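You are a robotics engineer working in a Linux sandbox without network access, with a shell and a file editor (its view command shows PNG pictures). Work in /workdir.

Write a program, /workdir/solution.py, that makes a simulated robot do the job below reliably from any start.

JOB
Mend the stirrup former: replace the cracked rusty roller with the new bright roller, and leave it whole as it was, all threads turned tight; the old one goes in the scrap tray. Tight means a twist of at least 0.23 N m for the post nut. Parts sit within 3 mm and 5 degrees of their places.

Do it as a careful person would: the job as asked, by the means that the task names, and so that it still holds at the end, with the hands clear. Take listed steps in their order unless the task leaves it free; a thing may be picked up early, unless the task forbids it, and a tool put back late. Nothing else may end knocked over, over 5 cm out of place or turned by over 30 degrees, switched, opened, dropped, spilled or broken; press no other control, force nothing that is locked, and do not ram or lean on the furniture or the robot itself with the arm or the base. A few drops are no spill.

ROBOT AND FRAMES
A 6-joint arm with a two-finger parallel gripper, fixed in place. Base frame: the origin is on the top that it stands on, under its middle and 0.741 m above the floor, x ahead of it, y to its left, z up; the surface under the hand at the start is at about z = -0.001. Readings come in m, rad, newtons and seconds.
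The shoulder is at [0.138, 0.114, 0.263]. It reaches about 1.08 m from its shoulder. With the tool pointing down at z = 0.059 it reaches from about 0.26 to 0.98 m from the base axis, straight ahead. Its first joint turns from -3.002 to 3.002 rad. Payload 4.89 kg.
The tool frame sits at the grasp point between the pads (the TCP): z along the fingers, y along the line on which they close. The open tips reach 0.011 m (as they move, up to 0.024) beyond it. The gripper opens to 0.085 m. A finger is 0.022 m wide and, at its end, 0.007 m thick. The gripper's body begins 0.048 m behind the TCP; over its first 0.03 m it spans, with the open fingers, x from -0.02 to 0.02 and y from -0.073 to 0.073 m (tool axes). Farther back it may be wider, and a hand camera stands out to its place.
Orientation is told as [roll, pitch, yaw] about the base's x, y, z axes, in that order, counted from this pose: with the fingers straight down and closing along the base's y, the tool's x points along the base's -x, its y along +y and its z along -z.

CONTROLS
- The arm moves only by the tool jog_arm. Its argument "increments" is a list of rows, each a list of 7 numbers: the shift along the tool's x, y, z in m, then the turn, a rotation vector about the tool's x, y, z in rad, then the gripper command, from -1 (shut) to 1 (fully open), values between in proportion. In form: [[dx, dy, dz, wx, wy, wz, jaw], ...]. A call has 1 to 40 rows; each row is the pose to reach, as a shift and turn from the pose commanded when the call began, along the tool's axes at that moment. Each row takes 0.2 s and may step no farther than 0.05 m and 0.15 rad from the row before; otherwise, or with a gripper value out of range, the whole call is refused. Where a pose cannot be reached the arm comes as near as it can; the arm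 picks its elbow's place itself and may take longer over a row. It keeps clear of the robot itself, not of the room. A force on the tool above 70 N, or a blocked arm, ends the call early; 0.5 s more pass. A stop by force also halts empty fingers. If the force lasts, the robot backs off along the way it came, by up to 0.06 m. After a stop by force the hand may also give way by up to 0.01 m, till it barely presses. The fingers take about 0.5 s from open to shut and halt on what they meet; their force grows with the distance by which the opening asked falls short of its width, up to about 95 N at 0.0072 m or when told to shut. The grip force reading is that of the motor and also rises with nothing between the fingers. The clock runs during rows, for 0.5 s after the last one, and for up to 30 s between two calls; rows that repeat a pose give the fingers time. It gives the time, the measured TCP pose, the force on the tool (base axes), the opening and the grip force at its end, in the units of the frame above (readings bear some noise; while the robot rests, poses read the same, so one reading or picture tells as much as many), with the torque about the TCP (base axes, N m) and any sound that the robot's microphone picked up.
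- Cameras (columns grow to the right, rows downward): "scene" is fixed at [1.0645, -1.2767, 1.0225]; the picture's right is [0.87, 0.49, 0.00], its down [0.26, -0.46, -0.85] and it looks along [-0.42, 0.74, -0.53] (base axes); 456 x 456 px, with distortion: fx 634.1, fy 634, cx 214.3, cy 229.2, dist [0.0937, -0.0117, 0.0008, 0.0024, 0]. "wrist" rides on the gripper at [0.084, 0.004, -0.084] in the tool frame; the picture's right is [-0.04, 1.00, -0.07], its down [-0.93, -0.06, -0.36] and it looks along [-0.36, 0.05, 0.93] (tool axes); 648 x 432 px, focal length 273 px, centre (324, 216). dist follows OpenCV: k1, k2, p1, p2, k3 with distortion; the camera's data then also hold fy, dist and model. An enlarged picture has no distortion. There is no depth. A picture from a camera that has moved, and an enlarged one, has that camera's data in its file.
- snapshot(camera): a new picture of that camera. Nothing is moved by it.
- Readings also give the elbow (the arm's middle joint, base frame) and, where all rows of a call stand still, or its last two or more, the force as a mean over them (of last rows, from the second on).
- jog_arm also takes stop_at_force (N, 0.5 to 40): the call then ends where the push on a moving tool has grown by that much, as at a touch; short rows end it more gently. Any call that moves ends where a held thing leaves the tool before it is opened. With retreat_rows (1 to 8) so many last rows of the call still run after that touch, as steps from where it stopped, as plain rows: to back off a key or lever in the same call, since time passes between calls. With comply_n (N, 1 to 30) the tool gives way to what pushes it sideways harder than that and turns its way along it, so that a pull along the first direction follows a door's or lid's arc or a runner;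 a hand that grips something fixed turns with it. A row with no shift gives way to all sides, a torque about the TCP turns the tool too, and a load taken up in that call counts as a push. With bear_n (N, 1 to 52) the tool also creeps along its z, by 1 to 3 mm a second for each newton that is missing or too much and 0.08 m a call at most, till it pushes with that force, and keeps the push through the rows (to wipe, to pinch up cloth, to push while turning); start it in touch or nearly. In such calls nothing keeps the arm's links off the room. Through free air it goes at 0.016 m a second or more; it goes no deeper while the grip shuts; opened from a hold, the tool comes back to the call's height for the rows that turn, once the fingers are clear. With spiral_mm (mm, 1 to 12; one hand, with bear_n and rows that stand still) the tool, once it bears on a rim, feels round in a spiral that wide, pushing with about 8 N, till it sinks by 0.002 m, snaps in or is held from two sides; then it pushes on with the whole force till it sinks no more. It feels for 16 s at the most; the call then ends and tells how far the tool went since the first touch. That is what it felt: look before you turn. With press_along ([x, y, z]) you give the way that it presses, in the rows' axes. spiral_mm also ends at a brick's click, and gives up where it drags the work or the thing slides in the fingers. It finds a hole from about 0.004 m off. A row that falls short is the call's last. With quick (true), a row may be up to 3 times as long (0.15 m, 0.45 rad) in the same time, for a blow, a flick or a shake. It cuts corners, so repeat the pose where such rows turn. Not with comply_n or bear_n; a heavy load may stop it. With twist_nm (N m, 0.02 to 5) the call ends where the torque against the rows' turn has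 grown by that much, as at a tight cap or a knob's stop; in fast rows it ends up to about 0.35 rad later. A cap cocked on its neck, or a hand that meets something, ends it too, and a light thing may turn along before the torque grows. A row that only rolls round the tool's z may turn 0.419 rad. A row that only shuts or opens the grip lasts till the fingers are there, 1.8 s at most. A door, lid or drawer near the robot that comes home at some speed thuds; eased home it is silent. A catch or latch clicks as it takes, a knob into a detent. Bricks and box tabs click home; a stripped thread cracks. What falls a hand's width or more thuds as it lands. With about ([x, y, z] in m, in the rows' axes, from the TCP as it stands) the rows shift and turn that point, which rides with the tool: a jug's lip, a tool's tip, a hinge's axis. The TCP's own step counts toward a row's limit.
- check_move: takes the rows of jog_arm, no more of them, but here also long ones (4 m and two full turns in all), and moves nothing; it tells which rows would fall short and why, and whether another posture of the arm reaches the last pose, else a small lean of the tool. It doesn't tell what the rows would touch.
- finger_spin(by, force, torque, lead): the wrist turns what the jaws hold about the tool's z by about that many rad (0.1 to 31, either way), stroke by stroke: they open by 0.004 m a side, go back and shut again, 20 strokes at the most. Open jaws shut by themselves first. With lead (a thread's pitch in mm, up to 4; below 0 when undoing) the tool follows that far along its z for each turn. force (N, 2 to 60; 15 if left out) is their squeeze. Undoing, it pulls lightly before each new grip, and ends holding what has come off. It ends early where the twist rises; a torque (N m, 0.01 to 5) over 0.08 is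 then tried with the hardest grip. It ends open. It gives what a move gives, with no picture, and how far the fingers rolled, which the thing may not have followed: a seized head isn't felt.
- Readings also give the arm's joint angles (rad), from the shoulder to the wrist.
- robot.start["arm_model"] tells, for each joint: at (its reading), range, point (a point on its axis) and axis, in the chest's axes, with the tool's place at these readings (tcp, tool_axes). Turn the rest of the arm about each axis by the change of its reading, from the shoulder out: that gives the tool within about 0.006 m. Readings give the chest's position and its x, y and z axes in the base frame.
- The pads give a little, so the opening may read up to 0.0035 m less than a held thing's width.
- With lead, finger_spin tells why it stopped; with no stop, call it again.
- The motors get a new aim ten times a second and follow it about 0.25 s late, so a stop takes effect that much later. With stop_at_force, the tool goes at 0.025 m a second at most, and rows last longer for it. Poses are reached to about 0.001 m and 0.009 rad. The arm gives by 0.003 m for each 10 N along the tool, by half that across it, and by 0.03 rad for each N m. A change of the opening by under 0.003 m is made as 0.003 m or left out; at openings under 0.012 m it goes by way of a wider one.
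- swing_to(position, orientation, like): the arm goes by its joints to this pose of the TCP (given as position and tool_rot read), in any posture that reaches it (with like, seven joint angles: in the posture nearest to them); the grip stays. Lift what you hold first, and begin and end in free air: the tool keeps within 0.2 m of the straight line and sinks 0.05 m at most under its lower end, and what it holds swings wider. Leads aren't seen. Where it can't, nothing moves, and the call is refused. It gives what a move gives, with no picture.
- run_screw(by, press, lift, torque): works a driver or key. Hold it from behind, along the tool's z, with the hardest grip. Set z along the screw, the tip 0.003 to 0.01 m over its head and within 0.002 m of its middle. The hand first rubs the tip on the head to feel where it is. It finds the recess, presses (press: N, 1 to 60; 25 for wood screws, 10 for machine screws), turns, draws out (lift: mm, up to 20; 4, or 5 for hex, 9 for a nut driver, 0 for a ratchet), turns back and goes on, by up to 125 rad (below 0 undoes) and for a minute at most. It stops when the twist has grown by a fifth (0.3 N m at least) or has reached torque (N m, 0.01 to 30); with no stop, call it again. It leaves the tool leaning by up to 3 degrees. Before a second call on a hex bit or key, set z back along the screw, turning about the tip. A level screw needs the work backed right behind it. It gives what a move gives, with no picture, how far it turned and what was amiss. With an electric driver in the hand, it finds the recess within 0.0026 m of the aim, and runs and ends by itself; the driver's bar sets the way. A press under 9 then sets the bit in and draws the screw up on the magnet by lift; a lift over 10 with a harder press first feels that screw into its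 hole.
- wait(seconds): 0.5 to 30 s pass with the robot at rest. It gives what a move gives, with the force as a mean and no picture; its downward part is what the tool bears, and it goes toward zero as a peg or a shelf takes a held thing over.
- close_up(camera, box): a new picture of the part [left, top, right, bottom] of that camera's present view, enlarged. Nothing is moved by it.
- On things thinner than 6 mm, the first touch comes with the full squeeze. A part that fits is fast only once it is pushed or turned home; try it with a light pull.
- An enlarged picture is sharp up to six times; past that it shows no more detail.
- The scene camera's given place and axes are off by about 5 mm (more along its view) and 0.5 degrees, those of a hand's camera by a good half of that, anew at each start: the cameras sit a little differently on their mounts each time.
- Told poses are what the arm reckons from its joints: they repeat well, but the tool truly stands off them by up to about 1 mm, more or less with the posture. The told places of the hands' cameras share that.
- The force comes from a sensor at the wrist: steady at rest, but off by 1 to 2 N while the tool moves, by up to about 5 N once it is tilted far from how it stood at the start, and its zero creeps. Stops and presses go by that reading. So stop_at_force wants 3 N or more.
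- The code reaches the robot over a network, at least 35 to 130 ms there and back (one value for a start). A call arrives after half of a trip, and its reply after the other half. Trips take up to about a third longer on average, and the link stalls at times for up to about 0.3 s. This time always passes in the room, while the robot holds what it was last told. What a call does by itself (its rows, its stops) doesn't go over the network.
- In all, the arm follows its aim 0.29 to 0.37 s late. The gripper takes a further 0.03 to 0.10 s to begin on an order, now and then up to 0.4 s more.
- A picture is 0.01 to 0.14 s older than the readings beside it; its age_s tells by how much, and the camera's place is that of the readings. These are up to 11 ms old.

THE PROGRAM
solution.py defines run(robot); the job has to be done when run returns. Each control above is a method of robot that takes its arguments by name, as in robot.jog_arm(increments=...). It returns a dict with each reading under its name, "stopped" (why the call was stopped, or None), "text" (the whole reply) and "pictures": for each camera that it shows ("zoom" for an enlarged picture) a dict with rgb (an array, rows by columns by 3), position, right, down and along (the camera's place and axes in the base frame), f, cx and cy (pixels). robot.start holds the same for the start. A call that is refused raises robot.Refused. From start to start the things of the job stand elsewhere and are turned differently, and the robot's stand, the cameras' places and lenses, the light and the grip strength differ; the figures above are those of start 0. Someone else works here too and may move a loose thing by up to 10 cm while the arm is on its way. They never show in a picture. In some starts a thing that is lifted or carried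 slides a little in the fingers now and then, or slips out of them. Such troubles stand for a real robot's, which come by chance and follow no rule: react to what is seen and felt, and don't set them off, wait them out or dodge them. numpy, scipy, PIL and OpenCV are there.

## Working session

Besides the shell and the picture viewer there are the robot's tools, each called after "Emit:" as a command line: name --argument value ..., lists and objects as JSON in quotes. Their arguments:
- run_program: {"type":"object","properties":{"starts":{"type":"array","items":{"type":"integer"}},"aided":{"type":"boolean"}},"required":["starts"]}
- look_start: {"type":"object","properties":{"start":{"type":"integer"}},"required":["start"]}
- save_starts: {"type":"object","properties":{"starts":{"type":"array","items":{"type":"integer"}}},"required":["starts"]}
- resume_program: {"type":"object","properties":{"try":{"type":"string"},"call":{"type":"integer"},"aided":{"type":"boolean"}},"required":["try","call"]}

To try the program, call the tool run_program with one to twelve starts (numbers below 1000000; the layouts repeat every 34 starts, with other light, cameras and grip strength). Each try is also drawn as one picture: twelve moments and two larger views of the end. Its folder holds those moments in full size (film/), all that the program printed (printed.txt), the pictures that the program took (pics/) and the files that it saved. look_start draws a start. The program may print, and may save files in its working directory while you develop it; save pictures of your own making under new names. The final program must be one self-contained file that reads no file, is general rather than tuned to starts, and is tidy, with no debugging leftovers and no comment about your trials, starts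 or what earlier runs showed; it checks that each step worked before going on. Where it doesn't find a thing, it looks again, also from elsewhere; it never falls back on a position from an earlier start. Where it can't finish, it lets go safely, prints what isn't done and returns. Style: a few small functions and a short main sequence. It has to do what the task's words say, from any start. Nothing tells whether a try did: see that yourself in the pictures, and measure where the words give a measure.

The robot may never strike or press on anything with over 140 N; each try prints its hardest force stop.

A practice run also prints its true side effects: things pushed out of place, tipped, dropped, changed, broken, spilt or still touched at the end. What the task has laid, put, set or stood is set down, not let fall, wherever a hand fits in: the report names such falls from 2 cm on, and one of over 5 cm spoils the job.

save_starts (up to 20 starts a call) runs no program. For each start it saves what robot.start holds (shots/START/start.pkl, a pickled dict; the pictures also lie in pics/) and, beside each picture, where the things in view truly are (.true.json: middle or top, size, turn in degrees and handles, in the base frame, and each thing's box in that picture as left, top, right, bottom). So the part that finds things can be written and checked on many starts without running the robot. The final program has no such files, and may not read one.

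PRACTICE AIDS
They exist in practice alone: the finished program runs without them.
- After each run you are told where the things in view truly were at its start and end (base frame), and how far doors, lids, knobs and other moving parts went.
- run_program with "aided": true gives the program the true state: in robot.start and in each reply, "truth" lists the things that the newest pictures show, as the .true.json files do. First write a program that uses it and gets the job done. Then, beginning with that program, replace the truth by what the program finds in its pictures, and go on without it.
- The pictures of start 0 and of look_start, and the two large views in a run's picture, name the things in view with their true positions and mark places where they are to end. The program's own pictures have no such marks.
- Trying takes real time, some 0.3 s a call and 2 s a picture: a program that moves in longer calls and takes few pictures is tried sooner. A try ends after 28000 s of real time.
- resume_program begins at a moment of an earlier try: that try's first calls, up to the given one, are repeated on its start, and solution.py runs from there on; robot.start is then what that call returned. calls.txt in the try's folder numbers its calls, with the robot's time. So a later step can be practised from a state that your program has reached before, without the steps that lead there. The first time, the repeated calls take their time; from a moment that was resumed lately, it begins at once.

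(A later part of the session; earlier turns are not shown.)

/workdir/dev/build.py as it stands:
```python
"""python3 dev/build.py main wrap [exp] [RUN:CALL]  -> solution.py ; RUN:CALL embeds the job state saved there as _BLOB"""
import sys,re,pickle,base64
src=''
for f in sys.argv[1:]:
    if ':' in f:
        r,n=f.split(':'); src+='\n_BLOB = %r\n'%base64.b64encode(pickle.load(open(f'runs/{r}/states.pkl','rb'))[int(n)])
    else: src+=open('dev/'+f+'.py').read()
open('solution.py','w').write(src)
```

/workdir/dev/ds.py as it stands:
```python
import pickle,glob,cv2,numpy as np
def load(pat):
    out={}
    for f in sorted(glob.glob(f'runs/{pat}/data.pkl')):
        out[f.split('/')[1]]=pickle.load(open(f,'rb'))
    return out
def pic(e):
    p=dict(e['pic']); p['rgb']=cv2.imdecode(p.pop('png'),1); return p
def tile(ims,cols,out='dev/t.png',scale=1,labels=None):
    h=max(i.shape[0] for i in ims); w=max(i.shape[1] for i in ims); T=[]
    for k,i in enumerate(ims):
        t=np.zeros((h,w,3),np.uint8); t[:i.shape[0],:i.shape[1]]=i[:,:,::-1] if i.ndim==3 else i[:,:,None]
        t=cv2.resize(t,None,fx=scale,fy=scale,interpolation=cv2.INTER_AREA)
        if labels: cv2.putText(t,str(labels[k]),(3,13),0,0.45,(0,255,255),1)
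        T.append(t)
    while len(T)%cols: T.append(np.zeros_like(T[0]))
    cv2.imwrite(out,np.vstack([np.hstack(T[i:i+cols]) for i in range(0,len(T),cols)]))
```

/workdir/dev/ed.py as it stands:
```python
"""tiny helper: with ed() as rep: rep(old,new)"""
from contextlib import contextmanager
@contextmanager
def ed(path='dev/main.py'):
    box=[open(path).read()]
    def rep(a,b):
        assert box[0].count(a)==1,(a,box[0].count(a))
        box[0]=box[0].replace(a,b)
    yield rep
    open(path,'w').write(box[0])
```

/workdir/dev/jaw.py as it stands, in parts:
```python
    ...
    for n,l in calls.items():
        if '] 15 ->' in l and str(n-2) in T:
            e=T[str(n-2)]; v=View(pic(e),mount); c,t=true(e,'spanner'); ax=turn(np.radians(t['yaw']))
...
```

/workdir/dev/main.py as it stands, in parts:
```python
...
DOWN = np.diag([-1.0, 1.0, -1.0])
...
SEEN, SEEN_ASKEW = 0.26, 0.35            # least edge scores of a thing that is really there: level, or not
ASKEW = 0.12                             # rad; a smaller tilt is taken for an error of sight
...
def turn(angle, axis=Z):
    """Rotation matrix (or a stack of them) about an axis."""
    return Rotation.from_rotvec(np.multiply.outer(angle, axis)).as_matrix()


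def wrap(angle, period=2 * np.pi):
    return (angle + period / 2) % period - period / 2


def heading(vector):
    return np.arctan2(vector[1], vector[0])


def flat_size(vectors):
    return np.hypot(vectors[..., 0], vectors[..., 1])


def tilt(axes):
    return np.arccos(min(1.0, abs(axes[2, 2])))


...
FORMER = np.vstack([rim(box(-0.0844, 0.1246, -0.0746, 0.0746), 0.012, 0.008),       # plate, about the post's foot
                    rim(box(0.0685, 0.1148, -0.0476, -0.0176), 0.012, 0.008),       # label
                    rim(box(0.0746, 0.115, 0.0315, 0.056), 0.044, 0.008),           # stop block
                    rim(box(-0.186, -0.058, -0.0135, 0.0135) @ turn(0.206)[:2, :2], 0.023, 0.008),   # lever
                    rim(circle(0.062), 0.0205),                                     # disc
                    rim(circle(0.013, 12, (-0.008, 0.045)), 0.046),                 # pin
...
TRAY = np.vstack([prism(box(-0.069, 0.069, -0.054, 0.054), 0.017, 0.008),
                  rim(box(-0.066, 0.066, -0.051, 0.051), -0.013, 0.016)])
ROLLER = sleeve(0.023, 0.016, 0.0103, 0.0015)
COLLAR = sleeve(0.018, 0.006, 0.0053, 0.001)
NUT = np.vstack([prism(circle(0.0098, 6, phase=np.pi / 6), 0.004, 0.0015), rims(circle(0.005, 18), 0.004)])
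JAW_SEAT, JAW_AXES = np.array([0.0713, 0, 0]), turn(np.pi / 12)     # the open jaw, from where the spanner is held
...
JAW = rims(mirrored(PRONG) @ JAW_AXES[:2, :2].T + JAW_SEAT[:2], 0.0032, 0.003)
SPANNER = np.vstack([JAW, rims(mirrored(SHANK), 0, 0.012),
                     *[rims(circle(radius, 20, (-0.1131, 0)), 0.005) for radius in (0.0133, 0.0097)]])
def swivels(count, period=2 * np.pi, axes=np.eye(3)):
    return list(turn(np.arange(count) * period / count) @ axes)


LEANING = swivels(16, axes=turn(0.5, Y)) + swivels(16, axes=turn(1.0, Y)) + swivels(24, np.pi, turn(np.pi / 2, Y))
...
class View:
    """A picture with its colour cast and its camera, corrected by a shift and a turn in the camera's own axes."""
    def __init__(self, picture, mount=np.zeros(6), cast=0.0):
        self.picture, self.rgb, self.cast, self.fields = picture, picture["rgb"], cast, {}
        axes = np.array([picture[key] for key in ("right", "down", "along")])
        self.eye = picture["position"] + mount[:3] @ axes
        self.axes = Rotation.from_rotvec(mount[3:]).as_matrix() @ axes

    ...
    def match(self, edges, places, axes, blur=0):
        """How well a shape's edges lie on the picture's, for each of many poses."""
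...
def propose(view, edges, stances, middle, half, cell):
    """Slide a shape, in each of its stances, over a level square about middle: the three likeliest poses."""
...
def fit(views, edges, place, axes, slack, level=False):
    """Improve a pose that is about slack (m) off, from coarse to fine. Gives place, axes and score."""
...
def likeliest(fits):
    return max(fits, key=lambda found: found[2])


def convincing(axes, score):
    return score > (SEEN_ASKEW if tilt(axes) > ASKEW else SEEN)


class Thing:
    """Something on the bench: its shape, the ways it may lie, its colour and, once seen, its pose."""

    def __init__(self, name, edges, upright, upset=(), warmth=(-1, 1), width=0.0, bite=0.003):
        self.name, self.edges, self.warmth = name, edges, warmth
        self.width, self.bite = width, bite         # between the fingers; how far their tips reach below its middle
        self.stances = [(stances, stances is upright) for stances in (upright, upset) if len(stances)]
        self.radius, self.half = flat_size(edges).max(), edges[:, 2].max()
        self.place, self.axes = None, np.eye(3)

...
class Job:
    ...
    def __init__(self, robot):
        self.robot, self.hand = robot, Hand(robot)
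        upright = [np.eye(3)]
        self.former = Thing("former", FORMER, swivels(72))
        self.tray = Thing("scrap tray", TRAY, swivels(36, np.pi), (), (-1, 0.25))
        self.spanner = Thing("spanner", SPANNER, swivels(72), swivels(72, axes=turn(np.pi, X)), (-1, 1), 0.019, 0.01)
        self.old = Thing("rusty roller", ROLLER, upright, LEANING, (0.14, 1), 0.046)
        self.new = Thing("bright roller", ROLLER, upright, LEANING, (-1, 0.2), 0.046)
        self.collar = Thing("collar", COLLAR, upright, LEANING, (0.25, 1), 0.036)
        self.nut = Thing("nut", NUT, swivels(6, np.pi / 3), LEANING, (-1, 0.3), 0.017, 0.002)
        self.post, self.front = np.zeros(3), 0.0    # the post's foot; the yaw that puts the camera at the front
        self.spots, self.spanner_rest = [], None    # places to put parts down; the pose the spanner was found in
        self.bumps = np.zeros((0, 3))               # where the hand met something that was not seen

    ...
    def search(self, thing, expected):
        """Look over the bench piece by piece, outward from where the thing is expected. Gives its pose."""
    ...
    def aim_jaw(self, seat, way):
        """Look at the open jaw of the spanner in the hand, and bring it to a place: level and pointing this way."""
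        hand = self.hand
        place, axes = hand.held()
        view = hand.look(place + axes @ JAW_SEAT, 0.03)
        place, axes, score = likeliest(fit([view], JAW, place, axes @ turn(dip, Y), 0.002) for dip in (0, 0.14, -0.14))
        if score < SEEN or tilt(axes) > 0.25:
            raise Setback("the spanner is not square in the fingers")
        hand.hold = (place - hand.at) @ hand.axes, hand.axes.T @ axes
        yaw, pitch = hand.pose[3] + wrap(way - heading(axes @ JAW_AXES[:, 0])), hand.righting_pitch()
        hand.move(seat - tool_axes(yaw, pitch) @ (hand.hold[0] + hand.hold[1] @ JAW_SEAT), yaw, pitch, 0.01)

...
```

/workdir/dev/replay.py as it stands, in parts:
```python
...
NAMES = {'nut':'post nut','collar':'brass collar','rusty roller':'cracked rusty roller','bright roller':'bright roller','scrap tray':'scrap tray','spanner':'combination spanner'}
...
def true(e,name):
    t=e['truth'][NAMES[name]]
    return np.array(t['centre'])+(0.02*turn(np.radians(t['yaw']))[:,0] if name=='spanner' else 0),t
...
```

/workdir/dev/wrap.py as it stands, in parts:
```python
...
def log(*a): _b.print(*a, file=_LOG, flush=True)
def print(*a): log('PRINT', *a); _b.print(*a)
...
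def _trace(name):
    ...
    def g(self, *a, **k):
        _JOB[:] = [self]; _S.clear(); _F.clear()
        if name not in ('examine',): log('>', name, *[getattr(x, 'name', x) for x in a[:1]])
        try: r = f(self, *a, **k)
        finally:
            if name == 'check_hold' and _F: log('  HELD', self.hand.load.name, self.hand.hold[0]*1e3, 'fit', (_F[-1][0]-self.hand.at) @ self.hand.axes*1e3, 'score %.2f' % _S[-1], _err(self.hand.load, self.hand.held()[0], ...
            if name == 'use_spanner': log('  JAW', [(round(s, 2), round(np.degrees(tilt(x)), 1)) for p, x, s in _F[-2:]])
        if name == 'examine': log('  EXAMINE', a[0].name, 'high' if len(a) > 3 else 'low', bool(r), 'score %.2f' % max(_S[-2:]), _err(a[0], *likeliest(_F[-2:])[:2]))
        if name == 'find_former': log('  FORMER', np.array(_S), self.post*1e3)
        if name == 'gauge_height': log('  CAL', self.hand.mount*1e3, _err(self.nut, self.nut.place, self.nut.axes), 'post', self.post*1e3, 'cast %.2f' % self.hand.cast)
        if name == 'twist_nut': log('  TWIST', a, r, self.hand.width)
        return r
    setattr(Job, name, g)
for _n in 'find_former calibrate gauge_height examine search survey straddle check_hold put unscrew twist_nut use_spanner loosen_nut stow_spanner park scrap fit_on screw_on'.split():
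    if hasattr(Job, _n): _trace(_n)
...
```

```bash
cd /workdir && cat > /tmp/s.py <<'EOF'
import sys; sys.path.insert(0,'dev')
from replay import *
import collections
th=TH['spanner']; rows=[]
for pat in ('036_*','03[0-4]_*','02[5-9]_*'):
  for k,E in load(pat).items():
    n=0
    for e in E:
        if e.get('thing')!='spanner' or NAMES['spanner'] not in e['truth']: continue
        n+=1
        if n>5: continue
        v=View(pic(e),e['mount']); c,t=true(e,'spanner'); cell=0.003
        out=[]
        for st,level in (swivels(72),True),(swivels(72),False),(swivels(72,axes=turn(np.pi,X)),False):
            f=[fit([v],SPANNER,*g,cell,level) for m in e['middles'] for g in propose(v,SPANNER,st,m,e['half'],cell)]
            tr=[s for p,a,s in f if flat_size(p-c)<0.02 and abs(wrap(heading(a[:,0])-np.radians(t['yaw'])))<0.3]
            fa=[s for p,a,s in f if not(flat_size(p-c)<0.02 and abs(wrap(heading(a[:,0])-np.radians(t['yaw'])))<0.3)]
            out+=[max(tr,default=0),max(fa,default=0)]
        rows.append(out+[t['tilt']])
        print(k,e['tag'],e['half'],'in' if np.abs(c-e['middles'][0])[:2].max()<e['half'] else '--',np.array(out),t['tilt'],flush=True)
EOF
timeout 550 python3 /tmp/s.py > /tmp/s.txt; wc -l /tmp/s.txt; cut -c1-100 /tmp/s.txt | head -90
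```

```text
40 /tmp/s.txt
036_start109 40 0.1 in [0.37 0.23 0.39 0.23 0.   0.26] 2
036_start109 42 0.025 in [0.5  0.24 0.53 0.25 0.51 0.  ] 2
036_start109 47 0.025 in [0.47 0.23 0.51 0.23 0.44 0.24] 2
036_start109 73 0.025 in [0.47 0.26 0.5  0.27 0.44 0.28] 2
036_start109 85 0.025 in [0.47 0.25 0.5  0.28 0.45 0.28] 2
036_start132 40 0.1 in [0.47 0.23 0.48 0.25 0.4  0.26] 5
036_start132 42 0.025 in [0.48 0.25 0.49 0.27 0.46 0.25] 5
036_start132 47 0.025 in [0.48 0.31 0.5  0.31 0.44 0.25] 5
036_start132 57 0.025 in [0.47 0.3  0.51 0.31 0.45 0.27] 5
036_start132 69 0.025 in [0.47 0.26 0.51 0.3  0.44 0.26] 5
036_start25 40 0.1 in [0.37 0.24 0.4  0.26 0.34 0.26] 7
036_start25 42 0.025 in [0.43 0.24 0.47 0.25 0.42 0.25] 7
036_start25 47 0.025 in [0.39 0.23 0.46 0.26 0.4  0.31] 7
036_start25 73 0.025 in [0.35 0.23 0.43 0.27 0.39 0.29] 7
036_start25 85 0.025 in [0.38 0.24 0.46 0.31 0.42 0.29] 7
036_start26 40 0.1 in [0.35 0.23 0.37 0.24 0.35 0.25] 2
036_start26 42 0.025 in [0.48 0.25 0.49 0.26 0.39 0.25] 2
036_start26 47 0.025 in [0.36 0.2  0.39 0.22 0.37 0.21] 2
036_start26 74 0.025 in [0.37 0.21 0.38 0.24 0.35 0.22] 2
036_start26 86 0.025 in [0.38 0.2  0.41 0.2  0.36 0.24] 2
031_start6 74 0.1 in [0.38 0.22 0.43 0.24 0.33 0.26] 2
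031_start6 76 0.025 in [0.51 0.19 0.56 0.3  0.52 0.25] 2
031_start6 81 0.025 in [0.46 0.27 0.49 0.28 0.45 0.29] 2
031_start6 108 0.025 in [0.47 0.16 0.49 0.16 0.45 0.28] 2
031_start6 364 0.025 in [0.46 0.26 0.5  0.27 0.45 0.2 ] 2
025_start2 69 0.1 in [0.4  0.26 0.43 0.29 0.   0.3 ] 2
025_start2 71 0.025 in [0.5  0.25 0.53 0.29 0.49 0.29] 2
025_start2 76 0.025 in [0.45 0.27 0.48 0.3  0.44 0.29] 2
025_start2 90 0.025 -- [0.   0.23 0.   0.25 0.   0.26] 176
025_start2 93 0.1 in [0.38 0.36 0.41 0.38 0.47 0.39] 176
026_start20 69 0.1 in [0.43 0.26 0.46 0.27 0.39 0.27] 2
026_start20 71 0.025 in [0.53 0.3  0.55 0.3  0.49 0.3 ] 2
026_start20 76 0.025 in [0.44 0.28 0.47 0.29 0.43 0.29] 2
026_start20 102 0.025 in [0.43 0.29 0.46 0.3  0.43 0.3 ] 2
026_start20 306 0.025 in [0.44 0.29 0.47 0.29 0.42 0.3 ] 2
026_start42 69 0.1 in [0.41 0.24 0.45 0.27 0.34 0.28] 2
026_start42 71 0.025 in [0.54 0.28 0.57 0.3  0.54 0.31] 2
026_start42 76 0.025 in [0.46 0.27 0.47 0.27 0.44 0.3 ] 2
026_start42 102 0.025 in [0.47 0.28 0.48 0.3  0.44 0.29] 2
026_start42 319 0.025 in [0.46 0.28 0.47 0.3  0.45 0.3 ] 2
```

```bash
cd /workdir && cat > /tmp/e.py <<'EOF'
import sys; sys.path.insert(0,'dev')
from ed import ed
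with ed() as rep:
    rep('''    def __init__(self, name, edges, upright, upset=(), warmth=(-1, 1), width=0.0, bite=0.003):
        self.name, self.edges, self.warmth = name, edges, warmth
        self.width, self.bite = width, bite         # between the fingers; how far their tips reach below its middle
        self.stances = [(stances, stances is upright) for stances in (upright, upset) if len(stances)]
''','''    def __init__(self, name, edges, stances=(), warmth=(-1, 1), width=0.0, bite=0.003):
        self.name, self.edges, self.warmth = name, edges, warmth
        self.stances = stances                      # groups of turns to try, each with whether it is exactly level
        self.width, self.bite = width, bite         # between the fingers; how far their tips reach below its middle
''')
    rep('''        upright = [np.eye(3)]
        self.former = Thing("former", FORMER, swivels(72))
        self.tray = Thing("scrap tray", TRAY, swivels(36, np.pi), (), (-1, 0.25))
        self.spanner = Thing("spanner", SPANNER, swivels(72), swivels(72, axes=turn(np.pi, X)), (-1, 1), 0.019, 0.01)
        self.old = Thing("rusty roller", ROLLER, upright, LEANING, (0.14, 1), 0.046)
        self.new = Thing("bright roller", ROLLER, upright, LEANING, (-1, 0.2), 0.046)
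        self.collar = Thing("collar", COLLAR, upright, LEANING, (0.25, 1), 0.036)
        self.nut = Thing("nut", NUT, swivels(6, np.pi / 3), LEANING, (-1, 0.3), 0.017, 0.002)
''','''        upright, upset = ([np.eye(3)], True), (LEANING, False)
        either_face = [(swivels(72, axes=turn(flip, X)), False) for flip in (0, np.pi)]
        self.former = Thing("former", FORMER)
        self.tray = Thing("scrap tray", TRAY, [(swivels(36, np.pi), True)], (-1, 0.25))
        self.spanner = Thing("spanner", SPANNER, either_face, (-1, 1), 0.019, 0.01)
        self.old = Thing("rusty roller", ROLLER, [upright, upset], (0.14, 1), 0.046)
        self.new = Thing("bright roller", ROLLER, [upright, upset], (-1, 0.2), 0.046)
        self.collar = Thing("collar", COLLAR, [upright, upset], (0.25, 1), 0.036)
        self.nut = Thing("nut", NUT, [(swivels(6, np.pi / 3), True), upset], (-1, 0.3), 0.017, 0.002)
''')
    rep("SEEN_ASKEW if tilt(axes) > ASKEW else SEEN","SEEN_ASKEW if tilt(axes) > 2 * ASKEW else SEEN")
    rep("tilt(axes) > 0.25:","tilt(axes) > 2 * ASKEW:")
with ed('dev/wrap.py') as rep:
    rep("""            if name == 'use_spanner': log('  JAW', [(round(s, 2), round(np.degrees(tilt(x)), 1)) for p, x, s in _F[-2:]])
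""","""            if name == 'aim_jaw': log('  JAW', [(float(round(s, 2)), float(round(np.degrees(tilt(x)), 1))) for p, x, s in _F[-3:]])
""")
    rep("use_spanner loosen_nut","use_spanner aim_jaw loosen_nut")
EOF
python3 /tmp/e.py; python3 dev/build.py main wrap expF; python3 -c "import ast;ast.parse(open('solution.py').read())"; awk 'length>120' dev/main.py
```

```text
(no output)
```

Emit:
run_program --starts '[109,25]' --aided true

```text
start 109: the program ran to its end; ended at 431 s after 256 calls; force stops 0; side effects: none; picture: runs/037_start109/film.png
truly, at the start (base frame, m): bright roller middle [0.504, -0.19, 0.009], turned 149.0 degrees; brass collar middle [0.421, -0.029, 0.054], turned -48.0 degrees; post nut middle [0.421, -0.029, 0.063], turned -48.0 degrees; cracked rusty roller middle [0.421, -0.029, 0.031], turned -48.0 degrees; mend tray top [0.609, -0.29, -0.003], turned -45.0 degrees; stirrup former lever middle [0.377, 0.054, 0.013], turned to 0.0 degrees (shut 0.0, open 100.0); leaflet middle [0.793, -0.012, 0.126], turned -32.0 degrees
truly, at the end (base frame, m): bright roller middle [0.504, -0.19, 0.009], turned 149.0 degrees; brass collar middle [0.421, -0.029, 0.054], turned -48.0 degrees; post nut middle [0.421, -0.029, 0.064], turned -20.0 degrees; cracked rusty roller middle [0.421, -0.029, 0.031], turned -48.0 degrees; mend tray top [0.609, -0.29, -0.003], turned -45.0 degrees; combination spanner middle [0.646, -0.17, 0.012], turned -16.0 degrees; scrap tray middle [0.609, -0.29, 0.011], turned -45.0 degrees; leaflet middle [0.793, -0.012, 0.126], turned -32.0 degrees; stirrup former lever middle [0.377, 0.054, 0.013], turned to 0.0 degrees (shut 0.0, open 100.0)
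truly, parts that move: stirrup former lever turns from 0 (shut) to 100 (open) degrees: 0 at the start, 0 to 0 on the way, 0 at the end
Setback: the spanner was not found.
Setback: the spanner was not found.
Setback: the spanner did not go onto the nut.
used

start 25: the program ran to its end; ended at 391 s after 194 calls; force stops 0; side effects: none; picture: runs/037_start25/film.png
truly, at the start (base frame, m): bright roller middle [0.42, -0.306, 0.008], turned -103.0 degrees; brass collar middle [0.416, -0.062, 0.052], turned -44.0 degrees; post nut middle [0.416, -0.062, 0.062], turned -44.0 degrees; cracked rusty roller middle [0.416, -0.062, 0.029], turned -44.0 degrees; mend tray top [0.613, -0.314, -0.004], turned -112.0 degrees
truly, at the end (base frame, m): bright roller middle [0.42, -0.306, 0.008], turned -103.0 degrees; brass collar middle [0.416, -0.062, 0.052], turned -44.0 degrees; post nut middle [0.416, -0.062, 0.062], turned 29.0 degrees; cracked rusty roller middle [0.416, -0.062, 0.029], turned -44.0 degrees; mend tray top [0.613, -0.314, -0.004], turned -112.0 degrees; combination spanner middle [0.677, -0.173, 0.007], turned -13.0 degrees; leaflet middle [0.781, -0.043, 0.124], turned -30.0 degrees; scrap tray middle [0.613, -0.314, 0.009], turned -112.0 degrees; stirrup former lever middle [0.367, 0.017, 0.011], turned to 0.0 degrees (shut 0.0, open 100.0)
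truly, parts that move: stirrup former lever turns from 0 (shut) to 100 (open) degrees: 0 at the start, 0 to 0 on the way, 0 at the end
used
Setback: the spanner did not go onto the nut.
Setback: the spanner did not go onto the nut.
Setback: the spanner did not go onto the nut.
```

```bash
cd /workdir && grep -E "(GLIMPSE|EXAMINE) spanner|PRINT" runs/037_start109/log.txt | cut -c1-170 | head -24; for r in 037_start109 037_start25; do grep -A9 "> aim_jaw" runs/$r/log.txt | grep -vE "close_up|aim_jaw" | cut -c1-260 | head -42; done
```

```text
  GLIMPSE spanner half 0.1 [0.24 0.22 0.2 ] [0.26 0.24 0.22] 1 err [-62.94  16.52 -44.62] tilt 8.9 (true 2) warm 0.16 0.7s
  GLIMPSE spanner half 0.025 [0.22 0.22 0.19] [0.21 0.2  0.2 ] 0 none 0.5s
  EXAMINE spanner high False score 0.21 err [-68.08  -1.52 -52.98] tilt 6.8 (true 2)
  GLIMPSE spanner half 0.1 [0.21 0.2  0.2 ] [0.2  0.19 0.18] 0 none 0.6s
  GLIMPSE spanner half 0.1 [0.22 0.2  0.17] [0.31 0.22 0.22] 1 err [-20.33 104.57  -2.94] tilt 13.1 (true 2) warm 0.14 0.6s
  GLIMPSE spanner half 0.025 [0.19 0.18 0.17] [0.2  0.16 0.13] 0 none 0.6s
  EXAMINE spanner high False score 0.20 err [ -4.01 123.55  -9.19] tilt 11.3 (true 2)
  GLIMPSE spanner half 0.1 [0.26 0.22 0.19] [0.24 0.24 0.2 ] 0 none 0.7s
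  GLIMPSE spanner half 0.1 [0.25 0.24 0.22] [0.25 0.21 0.16] 0 none 0.6s
  GLIMPSE spanner half 0.1 [0.22 0.22 0.2 ] [0.24 0.22 0.17] 0 none 0.7s
  GLIMPSE spanner half 0.1 [0.4  0.37 0.3 ] [0.39 0.37 0.29] 3 err [-211.97   86.14   16.94] tilt 8.9 (true 2) warm 0.16 0.7s
  GLIMPSE spanner half 0.025 [0.27 0.24 0.21] [0.32 0.26 0.23] 2 err [-195.71  100.99   37.99] tilt 1.6 (true 2) warm 0.32 0.6s
  EXAMINE spanner high False score 0.21 err [-194.41   99.13   40.42] tilt 4.2 (true 2)
  GLIMPSE spanner half 0.025 [0.32 0.28 0.23] [0.33 0.28 0.23] 1 err [-278.63  208.52   28.47] tilt 2.8 (true 2) warm 0.18 0.6s
  EXAMINE spanner high False score 0.23 err [-279.38  205.12   37.44] tilt 2.8 (true 2)
  GLIMPSE spanner half 0.1 [0.23 0.16 0.12] [0.21 0.15 0.11] 0 none 0.7s
  GLIMPSE spanner half 0.1 [0.28 0.2  0.19] [0.3  0.21 0.19] 1 err [119.09 242.74  -6.66] tilt 7.2 (true 2) warm 0.05 0.7s
  GLIMPSE spanner half 0.025 [0.16 0.12 0.11] [0.14 0.13 0.12] 0 none 0.5s
  EXAMINE spanner high False score 0.14 err [104.44 242.21  16.55] tilt 5.8 (true 2)
  GLIMPSE spanner half 0.1 [0.26 0.26 0.22] [0.24 0.24 0.22] 0 none 0.7s
  GLIMPSE spanner half 0.1 [0.2  0.18 0.16] [0.2  0.19 0.19] 0 none 0.7s
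  GLIMPSE spanner half 0.1 [0.17 0.15 0.13] [0.17 0.14 0.13] 0 none 0.7s
  GLIMPSE spanner half 0.1 [0.33 0.29 0.26] [0.33 0.29 0.27] 2 err [-285.14  195.     26.28] tilt 1.9 (true 2) warm 0.13 0.7s
  GLIMPSE spanner half 0.025 [0.31 0.29 0.28] [0.29 0.25 0.16] 1 err [-278.93  209.18   28.17] tilt 3.0 (true 2) warm 0.36 0.6s
200 jog_arm 2 rows [-0.0002, 0.0031, 0.0129, -0.0004, -0.1365, -0.0053, -1.0] -> t 312.8 p [0.427, -0.1369, 0.1027] r [0.0, -0.136, -1.634] F [0.5, -0.4, -1.0] T [0.06, 0.07, 0.0] w 0.0182 g 45.5 
  JAW [(0.46, 5.9), (0.5, 2.3), (0.55, 7.9)]
202 jog_arm 3 rows [0.0004, -0.0024, 0.021, 0.0023, 0.1214, 0.031, -1.0] -> t 314.2 p [0.4243, -0.1393, 0.0817] r [0.002, -0.01, -1.662] F [-0.3, -0.5, 0.0] T [0.09, -0.05, 0.01] w 0.0182 g 45.1 
  JAW [(0.57, 4.9), (0.58, 7.1), (0.49, 6.3)]
203 jog_arm 36 rows [0.0345, -0.0102, -0.0005, 0.0, 0.0, 0.0, -1.0] 10 -> t 318.2 p [0.4217, -0.1272, 0.0823] r [0.002, -0.012, -1.66] F [-0.7, -1.1, -0.3] T [0.06, -0.02, 0.05] w 0.0182 g 45.3 stopped in row 17: the force on the tool changed by as much as was
204 jog_arm 3 rows [0.0, 0.0, 0.0, 0.0, 0.0, 0.0, -1.0] 10 3 [0.959012512952145, -0.28310633311345385, -0.012074939017074644] -> t 322.3 p [0.4175, -0.1088, 0.0823] r [0.003, -0.04, -1.66] F [0.0, -1.2, -0.7] T [0.11, 0.03, 0.0] w 0.0182 g 45.6 stopped in row 
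     | the tool went since the first touch: [-0.0039, 0.0181, -0.0001]
205 jog_arm 8 rows [-0.0345, 0.0102, 0.0014, 0.0, 0.0, 0.0, -1.0] -> t 324.6 p [0.4245, -0.1436, 0.0823] r [0.003, -0.04, -1.662] F [-0.2, -0.8, -0.8] T [0.13, 0.0, -0.02] w 0.0182 g 44.9 
> put [ 0.67 -0.18  0.01]
206 jog_arm 3 rows [-0.0013, 0.0, -0.0335, 0.0, 0.0, 0.0, -1.0] -> t 325.8 p [0.4246, -0.1438, 0.1159] r [0.003, -0.04, -1.662] F [0.2, -0.8, -1.1] T [0.11, 0.02, -0.02] w 0.0182 g 45.3 
--
239 jog_arm 2 rows [0.001, 0.0024, 0.0161, 0.0005, -0.0821, 0.0117, -1.0] -> t 388.4 p [0.4272, -0.1364, 0.0994] r [0.0, -0.08, -1.644] F [-0.1, -0.1, 0.1] T [0.05, -0.01, 0.0] w 0.0186 g 46.9 
  JAW [(0.56, 1.0), (0.42, 6.4), (0.58, 5.3)]
241 jog_arm 2 rows [-0.0002, -0.0009, 0.0198, 0.0003, 0.093, 0.0088, -1.0] -> t 389.6 p [0.4257, -0.1381, 0.0794] r [0.0, 0.009, -1.656] F [0.3, -1.1, -0.9] T [0.17, 0.02, 0.02] w 0.0186 g 46.9 
  JAW [(0.62, 7.3), (0.59, 6.4), (0.55, 1.0)]
242 jog_arm 37 rows [0.0346, -0.01, 0.0004, 0.0, 0.0, 0.0, -1.0] 10 -> t 397.6 p [0.4188, -0.1032, 0.0791] r [0.0, 0.009, -1.653] F [0.9, -0.3, -0.5] T [0.05, -0.04, -0.07] w 0.0186 g 46.7 
243 jog_arm 20 rows [0.0124, 0.0375, 0.0001, 0.0059, 0.0, -0.55, -1.0] 35 -> t 402.2 p [0.457, -0.0937, 0.0792] r [-0.003, 0.016, -1.101] F [-0.5, -1.7, 0.5] T [0.08, 0.05, 0.08] w 0.0186 g 46.4 
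244 jog_arm 8 rows [-0.0346, 0.01, -0.0004, 0.0, 0.0, 0.0, -1.0] -> t 404.5 p [0.4814, -0.1203, 0.0795] r [0.0, 0.009, -1.105] F [0.2, -0.1, -0.7] T [0.02, 0.04, 0.01] w 0.0186 g 46.8 
> put [ 0.67 -0.18  0.01]
245 jog_arm 4 rows [0.0004, 0.0, -0.0362, 0.0, 0.0, 0.0, -1.0] -> t 405.9 p [0.4811, -0.1201, 0.1153] r [0.0, 0.009, -1.105] F [-0.3, -0.3, -1.0] T [0.05, -0.04, -0.02] w 0.0186 g 47.2 
246 jog_arm 18 rows [-0.1345, 0.1398, -0.0015, -0.0261, 0.0005, 2.3267, -1.0] -> t 410.2 p [0.6671, -0.1761, 0.1154] r [0.0, 0.009, 2.856] F [0.4, -0.5, -0.3] T [0.04, 0.05, -0.01] w 0.0186 g 46.9 
60 jog_arm 3 rows [-0.0023, 0.0026, 0.0274, 0.0001, 0.1857, -0.0013, -1.0] -> t 90.3 p [0.4288, -0.17, 0.0859] r [0.002, 0.183, -1.559] F [-0.2, 0.5, -0.3] T [-0.06, -0.01, 0.02] w 0.0189 g 79.7 
  JAW [(0.57, 6.7), (0.58, 12.6), (0.57, 6.2)]
62 jog_arm 1 rows [-0.001, -0.0013, 0.0079, -0.0026, -0.0645, 0.0169, -1.0] -> t 91.3 p [0.4272, -0.1701, 0.0778] r [0.003, 0.121, -1.578] F [-0.4, 0.6, -0.1] T [-0.07, -0.05, 0.0] w 0.0189 g 80.3 
  JAW [(0.53, 5.8), (0.42, 17.7), (0.55, 7.0)]
63 jog_arm 37 rows [0.0344, -0.0099, 0.0042, 0.0, 0.0, 0.0, -1.0] 10 -> t 99.5 p [0.4181, -0.1363, 0.0781] r [0.003, 0.117, -1.58] F [0.2, -3.1, -1.2] T [-0.13, -0.02, -0.03] w 0.0189 g 79.8 
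64 jog_arm 20 rows [0.0121, 0.0379, 0.0015, 0.0658, 0.0, -0.546, -1.0] 35 -> t 104.2 p [0.4568, -0.1237, 0.0783] r [0.0, 0.119, -1.028] F [2.3, -3.6, -1.3] T [-0.05, -0.07, -0.02] w 0.0189 g 79.9 
65 jog_arm 8 rows [-0.0344, 0.0099, -0.0041, 0.0, 0.0, 0.0, -1.0] -> t 106.5 p [0.4821, -0.1477, 0.078] r [0.0, 0.124, -1.026] F [-0.8, 0.2, -1.3] T [-0.02, -0.09, -0.01] w 0.0189 g 80.0 
> put [ 0.7  -0.18  0.01]
66 jog_arm 3 rows [0.0043, 0.0, -0.0352, 0.0, 0.0, 0.0, -1.0] -> t 107.9 p [0.4814, -0.1476, 0.1131] r [-0.002, 0.124, -1.026] F [0.0, 0.1, -1.0] T [0.01, 0.03, 0.01] w 0.0189 g 79.2 
67 jog_arm 19 rows [-0.134, 0.1693, -0.0164, -0.2871, -0.0003, 2.3622, -1.0] -> t 112.4 p [0.6966, -0.1761, 0.1135] r [0.0, 0.12, 2.874] F [-0.9, 0.5, -0.5] T [-0.08, -0.14, 0.01] w 0.0189 g 79.2 
--
99 jog_arm 3 rows [-0.0025, 0.0001, 0.0248, -0.0042, 0.1518, 0.0558, -1.0] -> t 170.5 p [0.3692, -0.1614, 0.0885] r [0.005, 0.152, -2.154] F [-0.9, 0.5, -0.5] T [-0.06, -0.1, 0.03] w 0.0189 g 82.3 
  JAW [(0.56, 7.1), (0.61, 11.5), (0.53, 4.2)]
101 jog_arm 1 rows [-0.0012, -0.0001, 0.0095, -0.0007, -0.0264, 0.0052, -1.0] -> t 171.6 p [0.3695, -0.161, 0.0786] r [0.003, 0.124, -2.164] F [-0.4, 0.3, -0.5] T [-0.02, -0.03, 0.03] w 0.0189 g 81.4 
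  JAW [(0.6, 2.2), (0.6, 3.0), (0.6, 5.5)]
102 jog_arm 37 rows [0.0339, -0.0114, 0.0043, 0.0, 0.0, 0.0, -1.0] 10 -> t 177.1 p [0.3735, -0.142, 0.079] r [0.002, 0.119, -2.152] F [-1.0, -1.3, -0.3] T [0.04, -0.11, 0.03] w 0.0189 g 82.3 stopped in row 25: the force on the tool changed by as much as was as
103 jog_arm 3 rows [0.0, 0.0, 0.0, 0.0, 0.0, 0.0, -1.0] 10 3 [0.9441806954844946, -0.3097061175280202, 0.11227170186710453] -> t 194.4 p [0.3696, -0.1397, 0.0803] r [0.053, 0.129, -2.171] F [2.1, -8.9, -2.4] T [-0.28, -0.01, -0.56] w 0.0189 g 82.0 
     | the tool went since the first touch: [-0.0036, 0.0021, 0.0018]
104 jog_arm 8 rows [-0.0337, 0.0118, -0.0044, 0.0, 0.0, 0.0, -1.0] -> t 196.7 p [0.3592, -0.1718, 0.0801] r [0.044, 0.14, -2.154] F [-0.7, 0.6, -0.6] T [-0.05, -0.08, 0.02] w 0.0189 g 81.5 
> put [ 0.7  -0.18  0.01]
105 jog_arm 3 rows [0.0047, 0.0, -0.0332, 0.0, 0.0, 0.0, -1.0] -> t 198.0 p [0.3574, -0.1705, 0.1139] r [0.045, 0.138, -2.154] F [-1.0, 0.2, -1.0] T [0.02, -0.13, 0.01] w 0.0189 g 81.3 
--
138 jog_arm 3 rows [-0.0022, -0.0061, 0.023, -0.0071, 0.1223, 0.1169, -1.0] -> t 259.3 p [0.3656, -0.1582, 0.0916] r [-0.005, 0.121, -2.03] F [-0.3, 0.0, -0.6] T [0.02, -0.03, 0.01] w 0.0189 g 81.2 
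  JAW [(0.43, 7.2), (0.41, 2.3), (0.3, 19.4)]
140 jog_arm 2 rows [0.0002, -0.0095, 0.0085, -0.0117, -0.0774, 0.1408, -1.0] -> t 260.6 p [0.3576, -0.1532, 0.0827] r [0.0, 0.042, -2.169] F [-0.3, -0.2, -0.9] T [0.07, -0.06, 0.01] w 0.0189 g 80.9 
  JAW [(0.43, 3.2), (0.45, 6.5), (0.42, 24.1)]
141 jog_arm 37 rows [0.036, 0.0001, 0.0016, 0.0, 0.0, 0.0, -1.0] 10 -> t 265.1 p [0.3665, -0.1423, 0.0832] r [0.007, 0.038, -2.178] F [0.4, -2.7, -0.9] T [-0.09, 0.02, -0.16] w 0.0189 g 80.5 stopped in row 20: the force on the tool changed by as much as was as
142 jog_arm 3 rows [0.0, 0.0, 0.0, 0.0, 0.0, 0.0, -1.0] 10 3 [0.9992572780129101, -0.006719246719874496, 0.03794395948958164] -> t 272.3 p [0.3726, -0.1393, 0.0843] r [0.009, 0.037, -2.171] F [-1.3, -1.2, -0.2] T [0.04, -0.2, -0.05] w 0.0189 g 80.4 stopped in 
     | the tool went since the first touch: [0.0063, 0.0032, 0.001]
143 jog_arm 8 rows [-0.036, -0.0, -0.0013, 0.0, 0.0, 0.0, -1.0] -> t 274.6 p [0.3529, -0.1692, 0.0845] r [0.01, 0.035, -2.169] F [0.0, 0.4, -0.4] T [-0.04, 0.02, 0.02] w 0.0189 g 81.0 
> put [ 0.7  -0.18  0.01]
144 jog_arm 3 rows [0.0011, 0.0, -0.0292, 0.0, 0.0, 0.0, -1.0] -> t 275.9 p [0.352, -0.1684, 0.1139] r [0.009, 0.035, -2.169] F [-0.4, -0.2, -1.0] T [0.05, -0.04, 0.02] w 0.0189 g 81.4 
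--
177 jog_arm 3 rows [-0.0025, 0.0033, 0.0244, 0.0012, 0.1487, -0.0156, -1.0] -> t 338.8 p [0.3941, -0.1698, 0.0895] r [-0.002, 0.148, -1.875] F [-0.3, 0.7, -0.4] T [-0.09, -0.02, 0.01] w 0.0189 g 78.6 
  JAW [(0.59, 8.9), (0.59, 10.3), (0.59, 8.2)]
179 jog_arm 1 rows [0.0005, -0.0003, 0.0058, -0.0005, -0.0931, 0.0048, -1.0] -> t 339.8 p [0.3946, -0.1678, 0.0836] r [-0.002, 0.057, -1.874] F [-0.3, -0.1, -0.7] T [0.04, -0.04, 0.01] w 0.0189 g 78.9 
  JAW [(0.6, 6.1), (0.57, 3.9), (0.61, 9.9)]
180 jog_arm 37 rows [0.0348, -0.009, 0.002, 0.0, 0.0, 0.0, -1.0] 10 -> t 345.4 p [0.3963, -0.1492, 0.084] r [0.004, 0.054, -1.883] F [0.3, -1.7, -0.5] T [0.04, -0.08, -0.08] w 0.0189 g 79.1 stopped in row 25: the force on the tool changed by as much as was ask
181 jog_arm 3 rows [0.0, 0.0, 0.0, 0.0, 0.0, 0.0, -1.0] 10 3 [0.9650034393553204, -0.2572038690677676, 0.051132492301596624] -> t 362.7 p [0.3969, -0.1486, 0.0848] r [0.009, 0.045, -1.866] F [-4.1, -9.3, -1.9] T [-0.31, 0.09, 0.15] w 0.0189 g 79.0 
     | the tool went since the first touch: [0.0009, 0.0004, 0.0007]
182 jog_arm 8 rows [-0.0348, 0.0091, -0.0018, 0.0, 0.0, 0.0, -1.0] -> t 365.0 p [0.3957, -0.1822, 0.0849] r [-0.002, 0.056, -1.878] F [-0.6, 0.7, -1.0] T [-0.09, -0.08, 0.02] w 0.0189 g 79.3 
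> put [ 0.7  -0.18  0.01]
```

```bash
cd /workdir && sed -i "s/'\] 15 ->' in l/('] 15 ->' in l or '] 10 ->' in l)/" dev/jaw.py && python3 dev/jaw.py "037_*"; python3 dev/jaw.py "036_*"; grep -hE "^(103|142|181) " runs/037_start25/log.txt | cut -c200-700;  grep -hE "^(204) " runs/037_start109/log.txt | cut -c200-700; cat dev/show.py; sed -n 1,3p runs/037_start25/calls.txt | cut -c1-300; grep -E "^ *103" runs/037_start25/calls.txt | cut -c1-600
```

```text
start109 203 went 12.4 score 0.56 pitch/roll [-5.  2.] seat-post [-38.5   0.2  65.5] post err [-0.9 -0.2  0.8] yaw err 28.1 tt 6 w 0.0182
start109 242 went 35.6 score 0.63 pitch/roll [-5.5 -5.2] seat-post [-37.9   0.   68.5] post err [-0.9 -0.2  0.8] yaw err 29.2 tt 5 w 0.0186
start25 63 went 35.0 score 0.52 pitch/roll [1.  2.6] seat-post [-35.4  -0.3  78.1] post err [-0.1  0.3 -0.4] yaw err 29.5 tt 4 w 0.0189
start25 102 went 19.4 score 0.62 pitch/roll [ 4.6 -4. ] seat-post [-36.   -3.   77.1] post err [-0.3  0.2 -0.4] yaw err 26.7 tt 2 w 0.0189
start25 141 went 14.1 score 0.59 pitch/roll [-1.7  5.2] seat-post [-32.7  11.2  80.9] post err [-0.3  0.2 -0.4] yaw err -12.8 tt 2 w 0.0189
start25 180 went 18.7 score 0.57 pitch/roll [-2.   1.5] seat-post [-34.5   1.3  82.2] post err [-0.2  0.3 -0.4] yaw err -27.1 tt 5 w 0.0189
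start109 63 went 17.8 score 0.57 pitch/roll [-1.  -1.7] seat-post [-36.1   0.3  75.6] post err [-0.7 -0.3  0.6] yaw err 29.7 tt 2 w 0.0186
start109 101 went 17.3 score 0.63 pitch/roll [-1.2 -2. ] seat-post [-35.8   0.1  75.9] post err [-0.7 -0.3  0.6] yaw err 29.5 tt 2 w 0.0186
start109 139 went 34.6 score 0.63 pitch/roll [ 0.2 -2.1] seat-post [-35.3  -0.6  76. ] post err [-0.7 -0.3  0.6] yaw err 29.5 tt 2 w 0.0186
start109 178 went 19.2 score 0.59 pitch/roll [0.1 2.2] seat-post [-36.5  -0.8  76.3] post err [-0.5 -0.6 -0.4] yaw err 29.9 tt 2 w 0.0186
start109 216 went 18.0 score 0.55 pitch/roll [-0.7 -4.7] seat-post [-34.5   0.9  76.2] post err [-0.3 -0.7 -0.4] yaw err -29.0 tt 2 w 0.0186
start109 254 went 18.9 score 0.58 pitch/roll [-4.3  1.1] seat-post [-36.1   0.4  75.4] post err [-0.5 -0.6 -0.4] yaw err 29.9 tt 2 w 0.0186
start132 85 went 15.7 score 0.38 pitch/roll [-2.8  2.3] seat-post [-36.4  -0.7  75.7] post err [-0.3  0.3  0.7] yaw err 29.9 tt 5 w 0.0175
start132 123 went 34.3 score 0.40 pitch/roll [-1.1  8.4] seat-post [-36.1  -1.2  74.3] post err [-0.3  0.3  0.7] yaw err 28.6 tt 5 w 0.0175
start132 162 went 18.8 score 0.37 pitch/roll [-4.5 -2.4] seat-post [-36.3  -0.6  76.1] post err [-0.1  0.4 -0.3] yaw err -29.9 tt 6 w 0.0175
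start132 200 went 35.0 score 0.40 pitch/roll [-0.9 -0.8] seat-post [-37.   -1.3  75.9] post err [-0.2  0.4 -0.3] yaw err 29.3 tt 6 w 0.0175
start25 63 went 18.9 score 0.56 pitch/roll [-5.3  1.8] seat-post [-36.2  -0.1  76.2] post err [-0.1  0.3 -0.3] yaw err 29.6 tt 7 w 0.0189
start25 101 went 21.2 score 0.54 pitch/roll [-5.7  1.2] seat-post [-36.1  -2.2  76.2] post err [-0.1  0.3 -0.3] yaw err 26.1 tt 6 w 0.0189
start25 139 went 35.5 score 0.54 pitch/roll [-6.   3.8] seat-post [-36.4  -0.2  76.3] post err [-0.1  0.3 -0.3] yaw err 29.5 tt 6 w 0.0183
start25 210 went 9.6 score 0.52 pitch/roll [-3.  -1.7] seat-post [-29.4  20.1  75.1] post err [-0.   0.3 -0.3] yaw err 2.6 tt 7 w 0.0183
start26 63 went 34.7 score 0.51 pitch/roll [-1.3 -1.2] seat-post [-35.6  -0.3  75.8] post err [ 0.1 -0.1  0.1] yaw err -29.4 tt 1 w 0.0188
start26 102 went 35.5 score 0.54 pitch/roll [1.8 3.8] seat-post [-36.2   0.1  76. ] post err [ 0.1 -0.   0.1] yaw err 29.7 tt 1 w 0.0188
9, -2.4] T [-0.28, -0.01, -0.56] w 0.0189 g 82.0 
-1.2, -0.2] T [0.04, -0.2, -0.05] w 0.0189 g 80.4 stopped in row 3: it sank and bears again, or is held from two sides; the commanded pose is now the measured one
9.3, -1.9] T [-0.31, 0.09, 0.15] w 0.0189 g 79.0 
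.2, -0.7] T [0.11, 0.03, 0.0] w 0.0182 g 45.6 stopped in row 3: it sank and bears again, or is held from two sides; the commanded pose is now the measured one
"""python3 dev/show.py RUN tag tag ... : tile logged pictures"""
import sys; sys.path.insert(0,'dev')
from ds import *
E=list(load(sys.argv[1]).values())[0]
tags=sys.argv[2:]
ims=[pic(e)['rgb'] for t in tags for e in E if e['tag']==t]
tile(ims,2 if len(ims)<=4 else 3,labels=tags,scale=1 if len(ims)<=4 else 0.7)
1 0.9 s jog_arm
2 1.8 s jog_arm
3 2.0 s snapshot
103 194.4 s jog_arm
```

```bash
cd /workdir && cat > dev/jaw.py <<'EOF'
"""per spanner attempt, by the truth: python3 dev/jaw.py PATTERN"""
import sys,re; sys.path.insert(0,'dev')
from replay import *
num=lambda s:np.array(re.split(r'[ ,]+',s.strip()),float)
for k,E in load(sys.argv[1]).items():
    L=open(f'runs/{k}/log.txt').read().split('\n'); T={e['tag']:e for e in E}
    ref=[e for e in E if 'mount' in e]
    if not ref: continue
    mount,post=ref[0]['mount'],ref[0]['post']
    calls={int(l.split()[0]):l for l in L if re.match(r'\d+ ',l)}
    P=lambda n:num(re.search(r' p \[(.*?)\]',calls[n])[1]); Rr=lambda n:num(re.search(r' r \[(.*?)\]',calls[n])[1])
    A=lambda r:Rotation.from_euler('xyz',r).as_matrix()
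    for n,l in calls.items():
        if ('] 15 ->' in l or '] 10 ->' in l) and str(n-2) in T:
            e=T[str(n-2)]; v=View(pic(e),mount); c,t=true(e,'spanner'); ax=turn(np.radians(t['yaw']))
            p,a,s=likeliest(fit([v],JAW,c+dz*Z,ax,0.002,True) for dz in(-0.006,-0.003,0,0.003,0.006))
            D=A(Rr(n-1))@A(e['rot']).T; nt=e['truth']['post nut']
            seat=p+a@JAW_SEAT-e['pos']; inhand=seat@A(e['rot'])@DOWN; seat=P(n-1)+D@seat
            way=heading(P(n)-P(n-1)); ny=np.radians(nt['yaw']+30); deg=lambda x:np.degrees(wrap(x-ny,np.pi/3))
            m=n
            while 'jog_arm' in calls[m+1] and '] 35 ->' not in calls[m+1] and flat_size(P(m+1)-post)<flat_size(P(n-1)-post)-0.008: m+=1
            print(k[4:],n,'went %.1f'%(flat_size(P(n)-P(n-1))*1e3),'-> %.1f in %d'%(flat_size(P(m)-P(n-1))*1e3,m-n),'score %.2f'%s,'seat in hand',(inhand*1e3).round(1),'seat-post',((seat-post)@turn(way-wrap(way-ny,np.pi/3))*1e3).round(1),
              'yaw-nut: true %.1f fit %.1f hand %.1f way %.1f'%(deg(heading(D@ax@JAW_AXES[:,0])),deg(heading(D@a@JAW_AXES[:,0])),deg(Rr(n-1)[2]+np.pi/12),deg(way)),'tt',t['tilt'],'w',e['width'])
EOF
python3 dev/jaw.py "03[67]_*"
```

```text
start109 63 went 17.8 -> 17.8 in 0 score 0.56 seat in hand [71.7 -3.4 14. ] seat-post [-36.2   0.6  75.6] yaw-nut: true -0.7 fit -0.4 hand -1.4 way -0.3 tt 2 w 0.0186
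start109 101 went 17.3 -> 17.3 in 0 score 0.60 seat in hand [72.4 -3.5 12.6] seat-post [-35.8   0.4  75.7] yaw-nut: true -2.5 fit -0.7 hand -3.4 way 0.3 tt 2 w 0.0186
start109 139 went 34.6 -> 34.6 in 0 score 0.60 seat in hand [72.7 -3.1 13.2] seat-post [-35.4  -0.2  75.7] yaw-nut: true -1.2 fit -0.5 hand -2.4 way -0.5 tt 2 w 0.0186
start109 178 went 19.2 -> 19.2 in 0 score 0.57 seat in hand [71.5 -3.6 15.4] seat-post [-36.4  -0.8  76.5] yaw-nut: true -0.1 fit -0.2 hand -0.9 way 3.8 tt 2 w 0.0186
start109 216 went 18.0 -> 18.0 in 0 score 0.53 seat in hand [71.5 -3.7 14.5] seat-post [-35.    0.9  73.6] yaw-nut: true 1.6 fit 0.8 hand 0.6 way -1.1 tt 2 w 0.0186
start109 254 went 18.9 -> 18.9 in 0 score 0.59 seat in hand [72.1 -3.6 14. ] seat-post [-35.3  -0.1  78.3] yaw-nut: true 0.0 fit -1.2 hand -1.5 way 2.0 tt 2 w 0.0186
start132 85 went 15.7 -> 15.7 in 0 score 0.37 seat in hand [102.   -3.3  19.6] seat-post [-36.2  -0.6  75.4] yaw-nut: true -4.1 fit 0.2 hand -4.6 way 4.4 tt 5 w 0.0175
start132 123 went 34.3 -> 34.3 in 0 score 0.37 seat in hand [101.9  -2.9  19.2] seat-post [-36.3  -0.7  75.3] yaw-nut: true -1.5 fit -1.3 hand -1.8 way 1.8 tt 5 w 0.0175
start132 162 went 18.8 -> 18.8 in 0 score 0.35 seat in hand [101.9  -3.2  22.1] seat-post [-36.2  -0.6  74.7] yaw-nut: true 0.1 fit -1.5 hand -0.9 way 2.5 tt 6 w 0.0175
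start132 200 went 35.0 -> 35.0 in 0 score 0.40 seat in hand [101.8  -3.   20.5] seat-post [-37.   -0.8  75.9] yaw-nut: true 0.0 fit -0.6 hand -0.6 way 0.7 tt 6 w 0.0175
start25 63 went 18.9 -> 18.9 in 0 score 0.55 seat in hand [71.1 -2.8 23.2] seat-post [-36.1   0.1  75.9] yaw-nut: true -3.0 fit -1.6 hand -2.9 way 0.9 tt 7 w 0.0189
start25 101 went 21.2 -> 21.2 in 0 score 0.53 seat in hand [72.4 -2.7 19.8] seat-post [-35.9   0.2  76.1] yaw-nut: true -2.0 fit -4.1 hand -2.3 way -0.1 tt 6 w 0.0189
start25 139 went 35.5 -> 35.5 in 0 score 0.51 seat in hand [73.2 -3.6 18.9] seat-post [-36.1   0.   75.9] yaw-nut: true 1.0 fit -0.4 hand -0.3 way -0.2 tt 6 w 0.0183
start25 210 went 9.6 -> 9.6 in 0 score 0.51 seat in hand [71.9 -4.1 19.4] seat-post [-35.6   1.1  75.2] yaw-nut: true -29.0 fit -27.3 hand 29.1 way -5.7 tt 7 w 0.0183
start26 63 went 34.7 -> 34.7 in 0 score 0.50 seat in hand [70.6 -2.  17.3] seat-post [-35.6  -0.6  75.8] yaw-nut: true 1.0 fit 1.3 hand 0.6 way 0.8 tt 1 w 0.0188
start26 102 went 35.5 -> 35.5 in 0 score 0.52 seat in hand [73.3 -2.6 17.2] seat-post [-36.2   0.4  75.8] yaw-nut: true 0.6 fit 0.2 hand -0.7 way -1.1 tt 1 w 0.0188
start109 203 went 12.4 -> 31.2 in 1 score 0.50 seat in hand [73.8 -2.7 11.3] seat-post [-36.6   0.7  75.9] yaw-nut: true -1.5 fit -2.9 hand -2.2 way 0.1 tt 6 w 0.0182
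start109 242 went 35.6 -> 35.6 in 0 score 0.55 seat in hand [71.9 -3.4 13. ] seat-post [-36.9   0.7  73.2] yaw-nut: true -0.6 fit 0.7 hand -1.9 way -0.8 tt 5 w 0.0186
start25 63 went 35.0 -> 35.0 in 0 score 0.51 seat in hand [71.3 -2.4 20.7] seat-post [-36.    0.3  74.3] yaw-nut: true -1.1 fit -2.2 hand -1.4 way -0.9 tt 4 w 0.0189
start25 102 went 19.4 -> 21.3 in 1 score 0.59 seat in hand [71.5 -4.4 21. ] seat-post [-36.4  -0.7  75. ] yaw-nut: true -2.5 fit -0.9 hand -4.0 way 3.1 tt 2 w 0.0189
start25 141 went 14.1 -> 20.5 in 1 score 0.57 seat in hand [71.6 -4.  19.5] seat-post [-35.6   0.9  74.6] yaw-nut: true 16.1 fit 16.9 hand 14.7 way -5.2 tt 2 w 0.0189
start25 180 went 18.7 -> 19.3 in 1 score 0.56 seat in hand [71.4 -2.3 20.8] seat-post [-35.8  -0.1  75.3] yaw-nut: true 1.1 fit 2.9 hand 0.6 way -2.2 tt 5 w 0.0189
```

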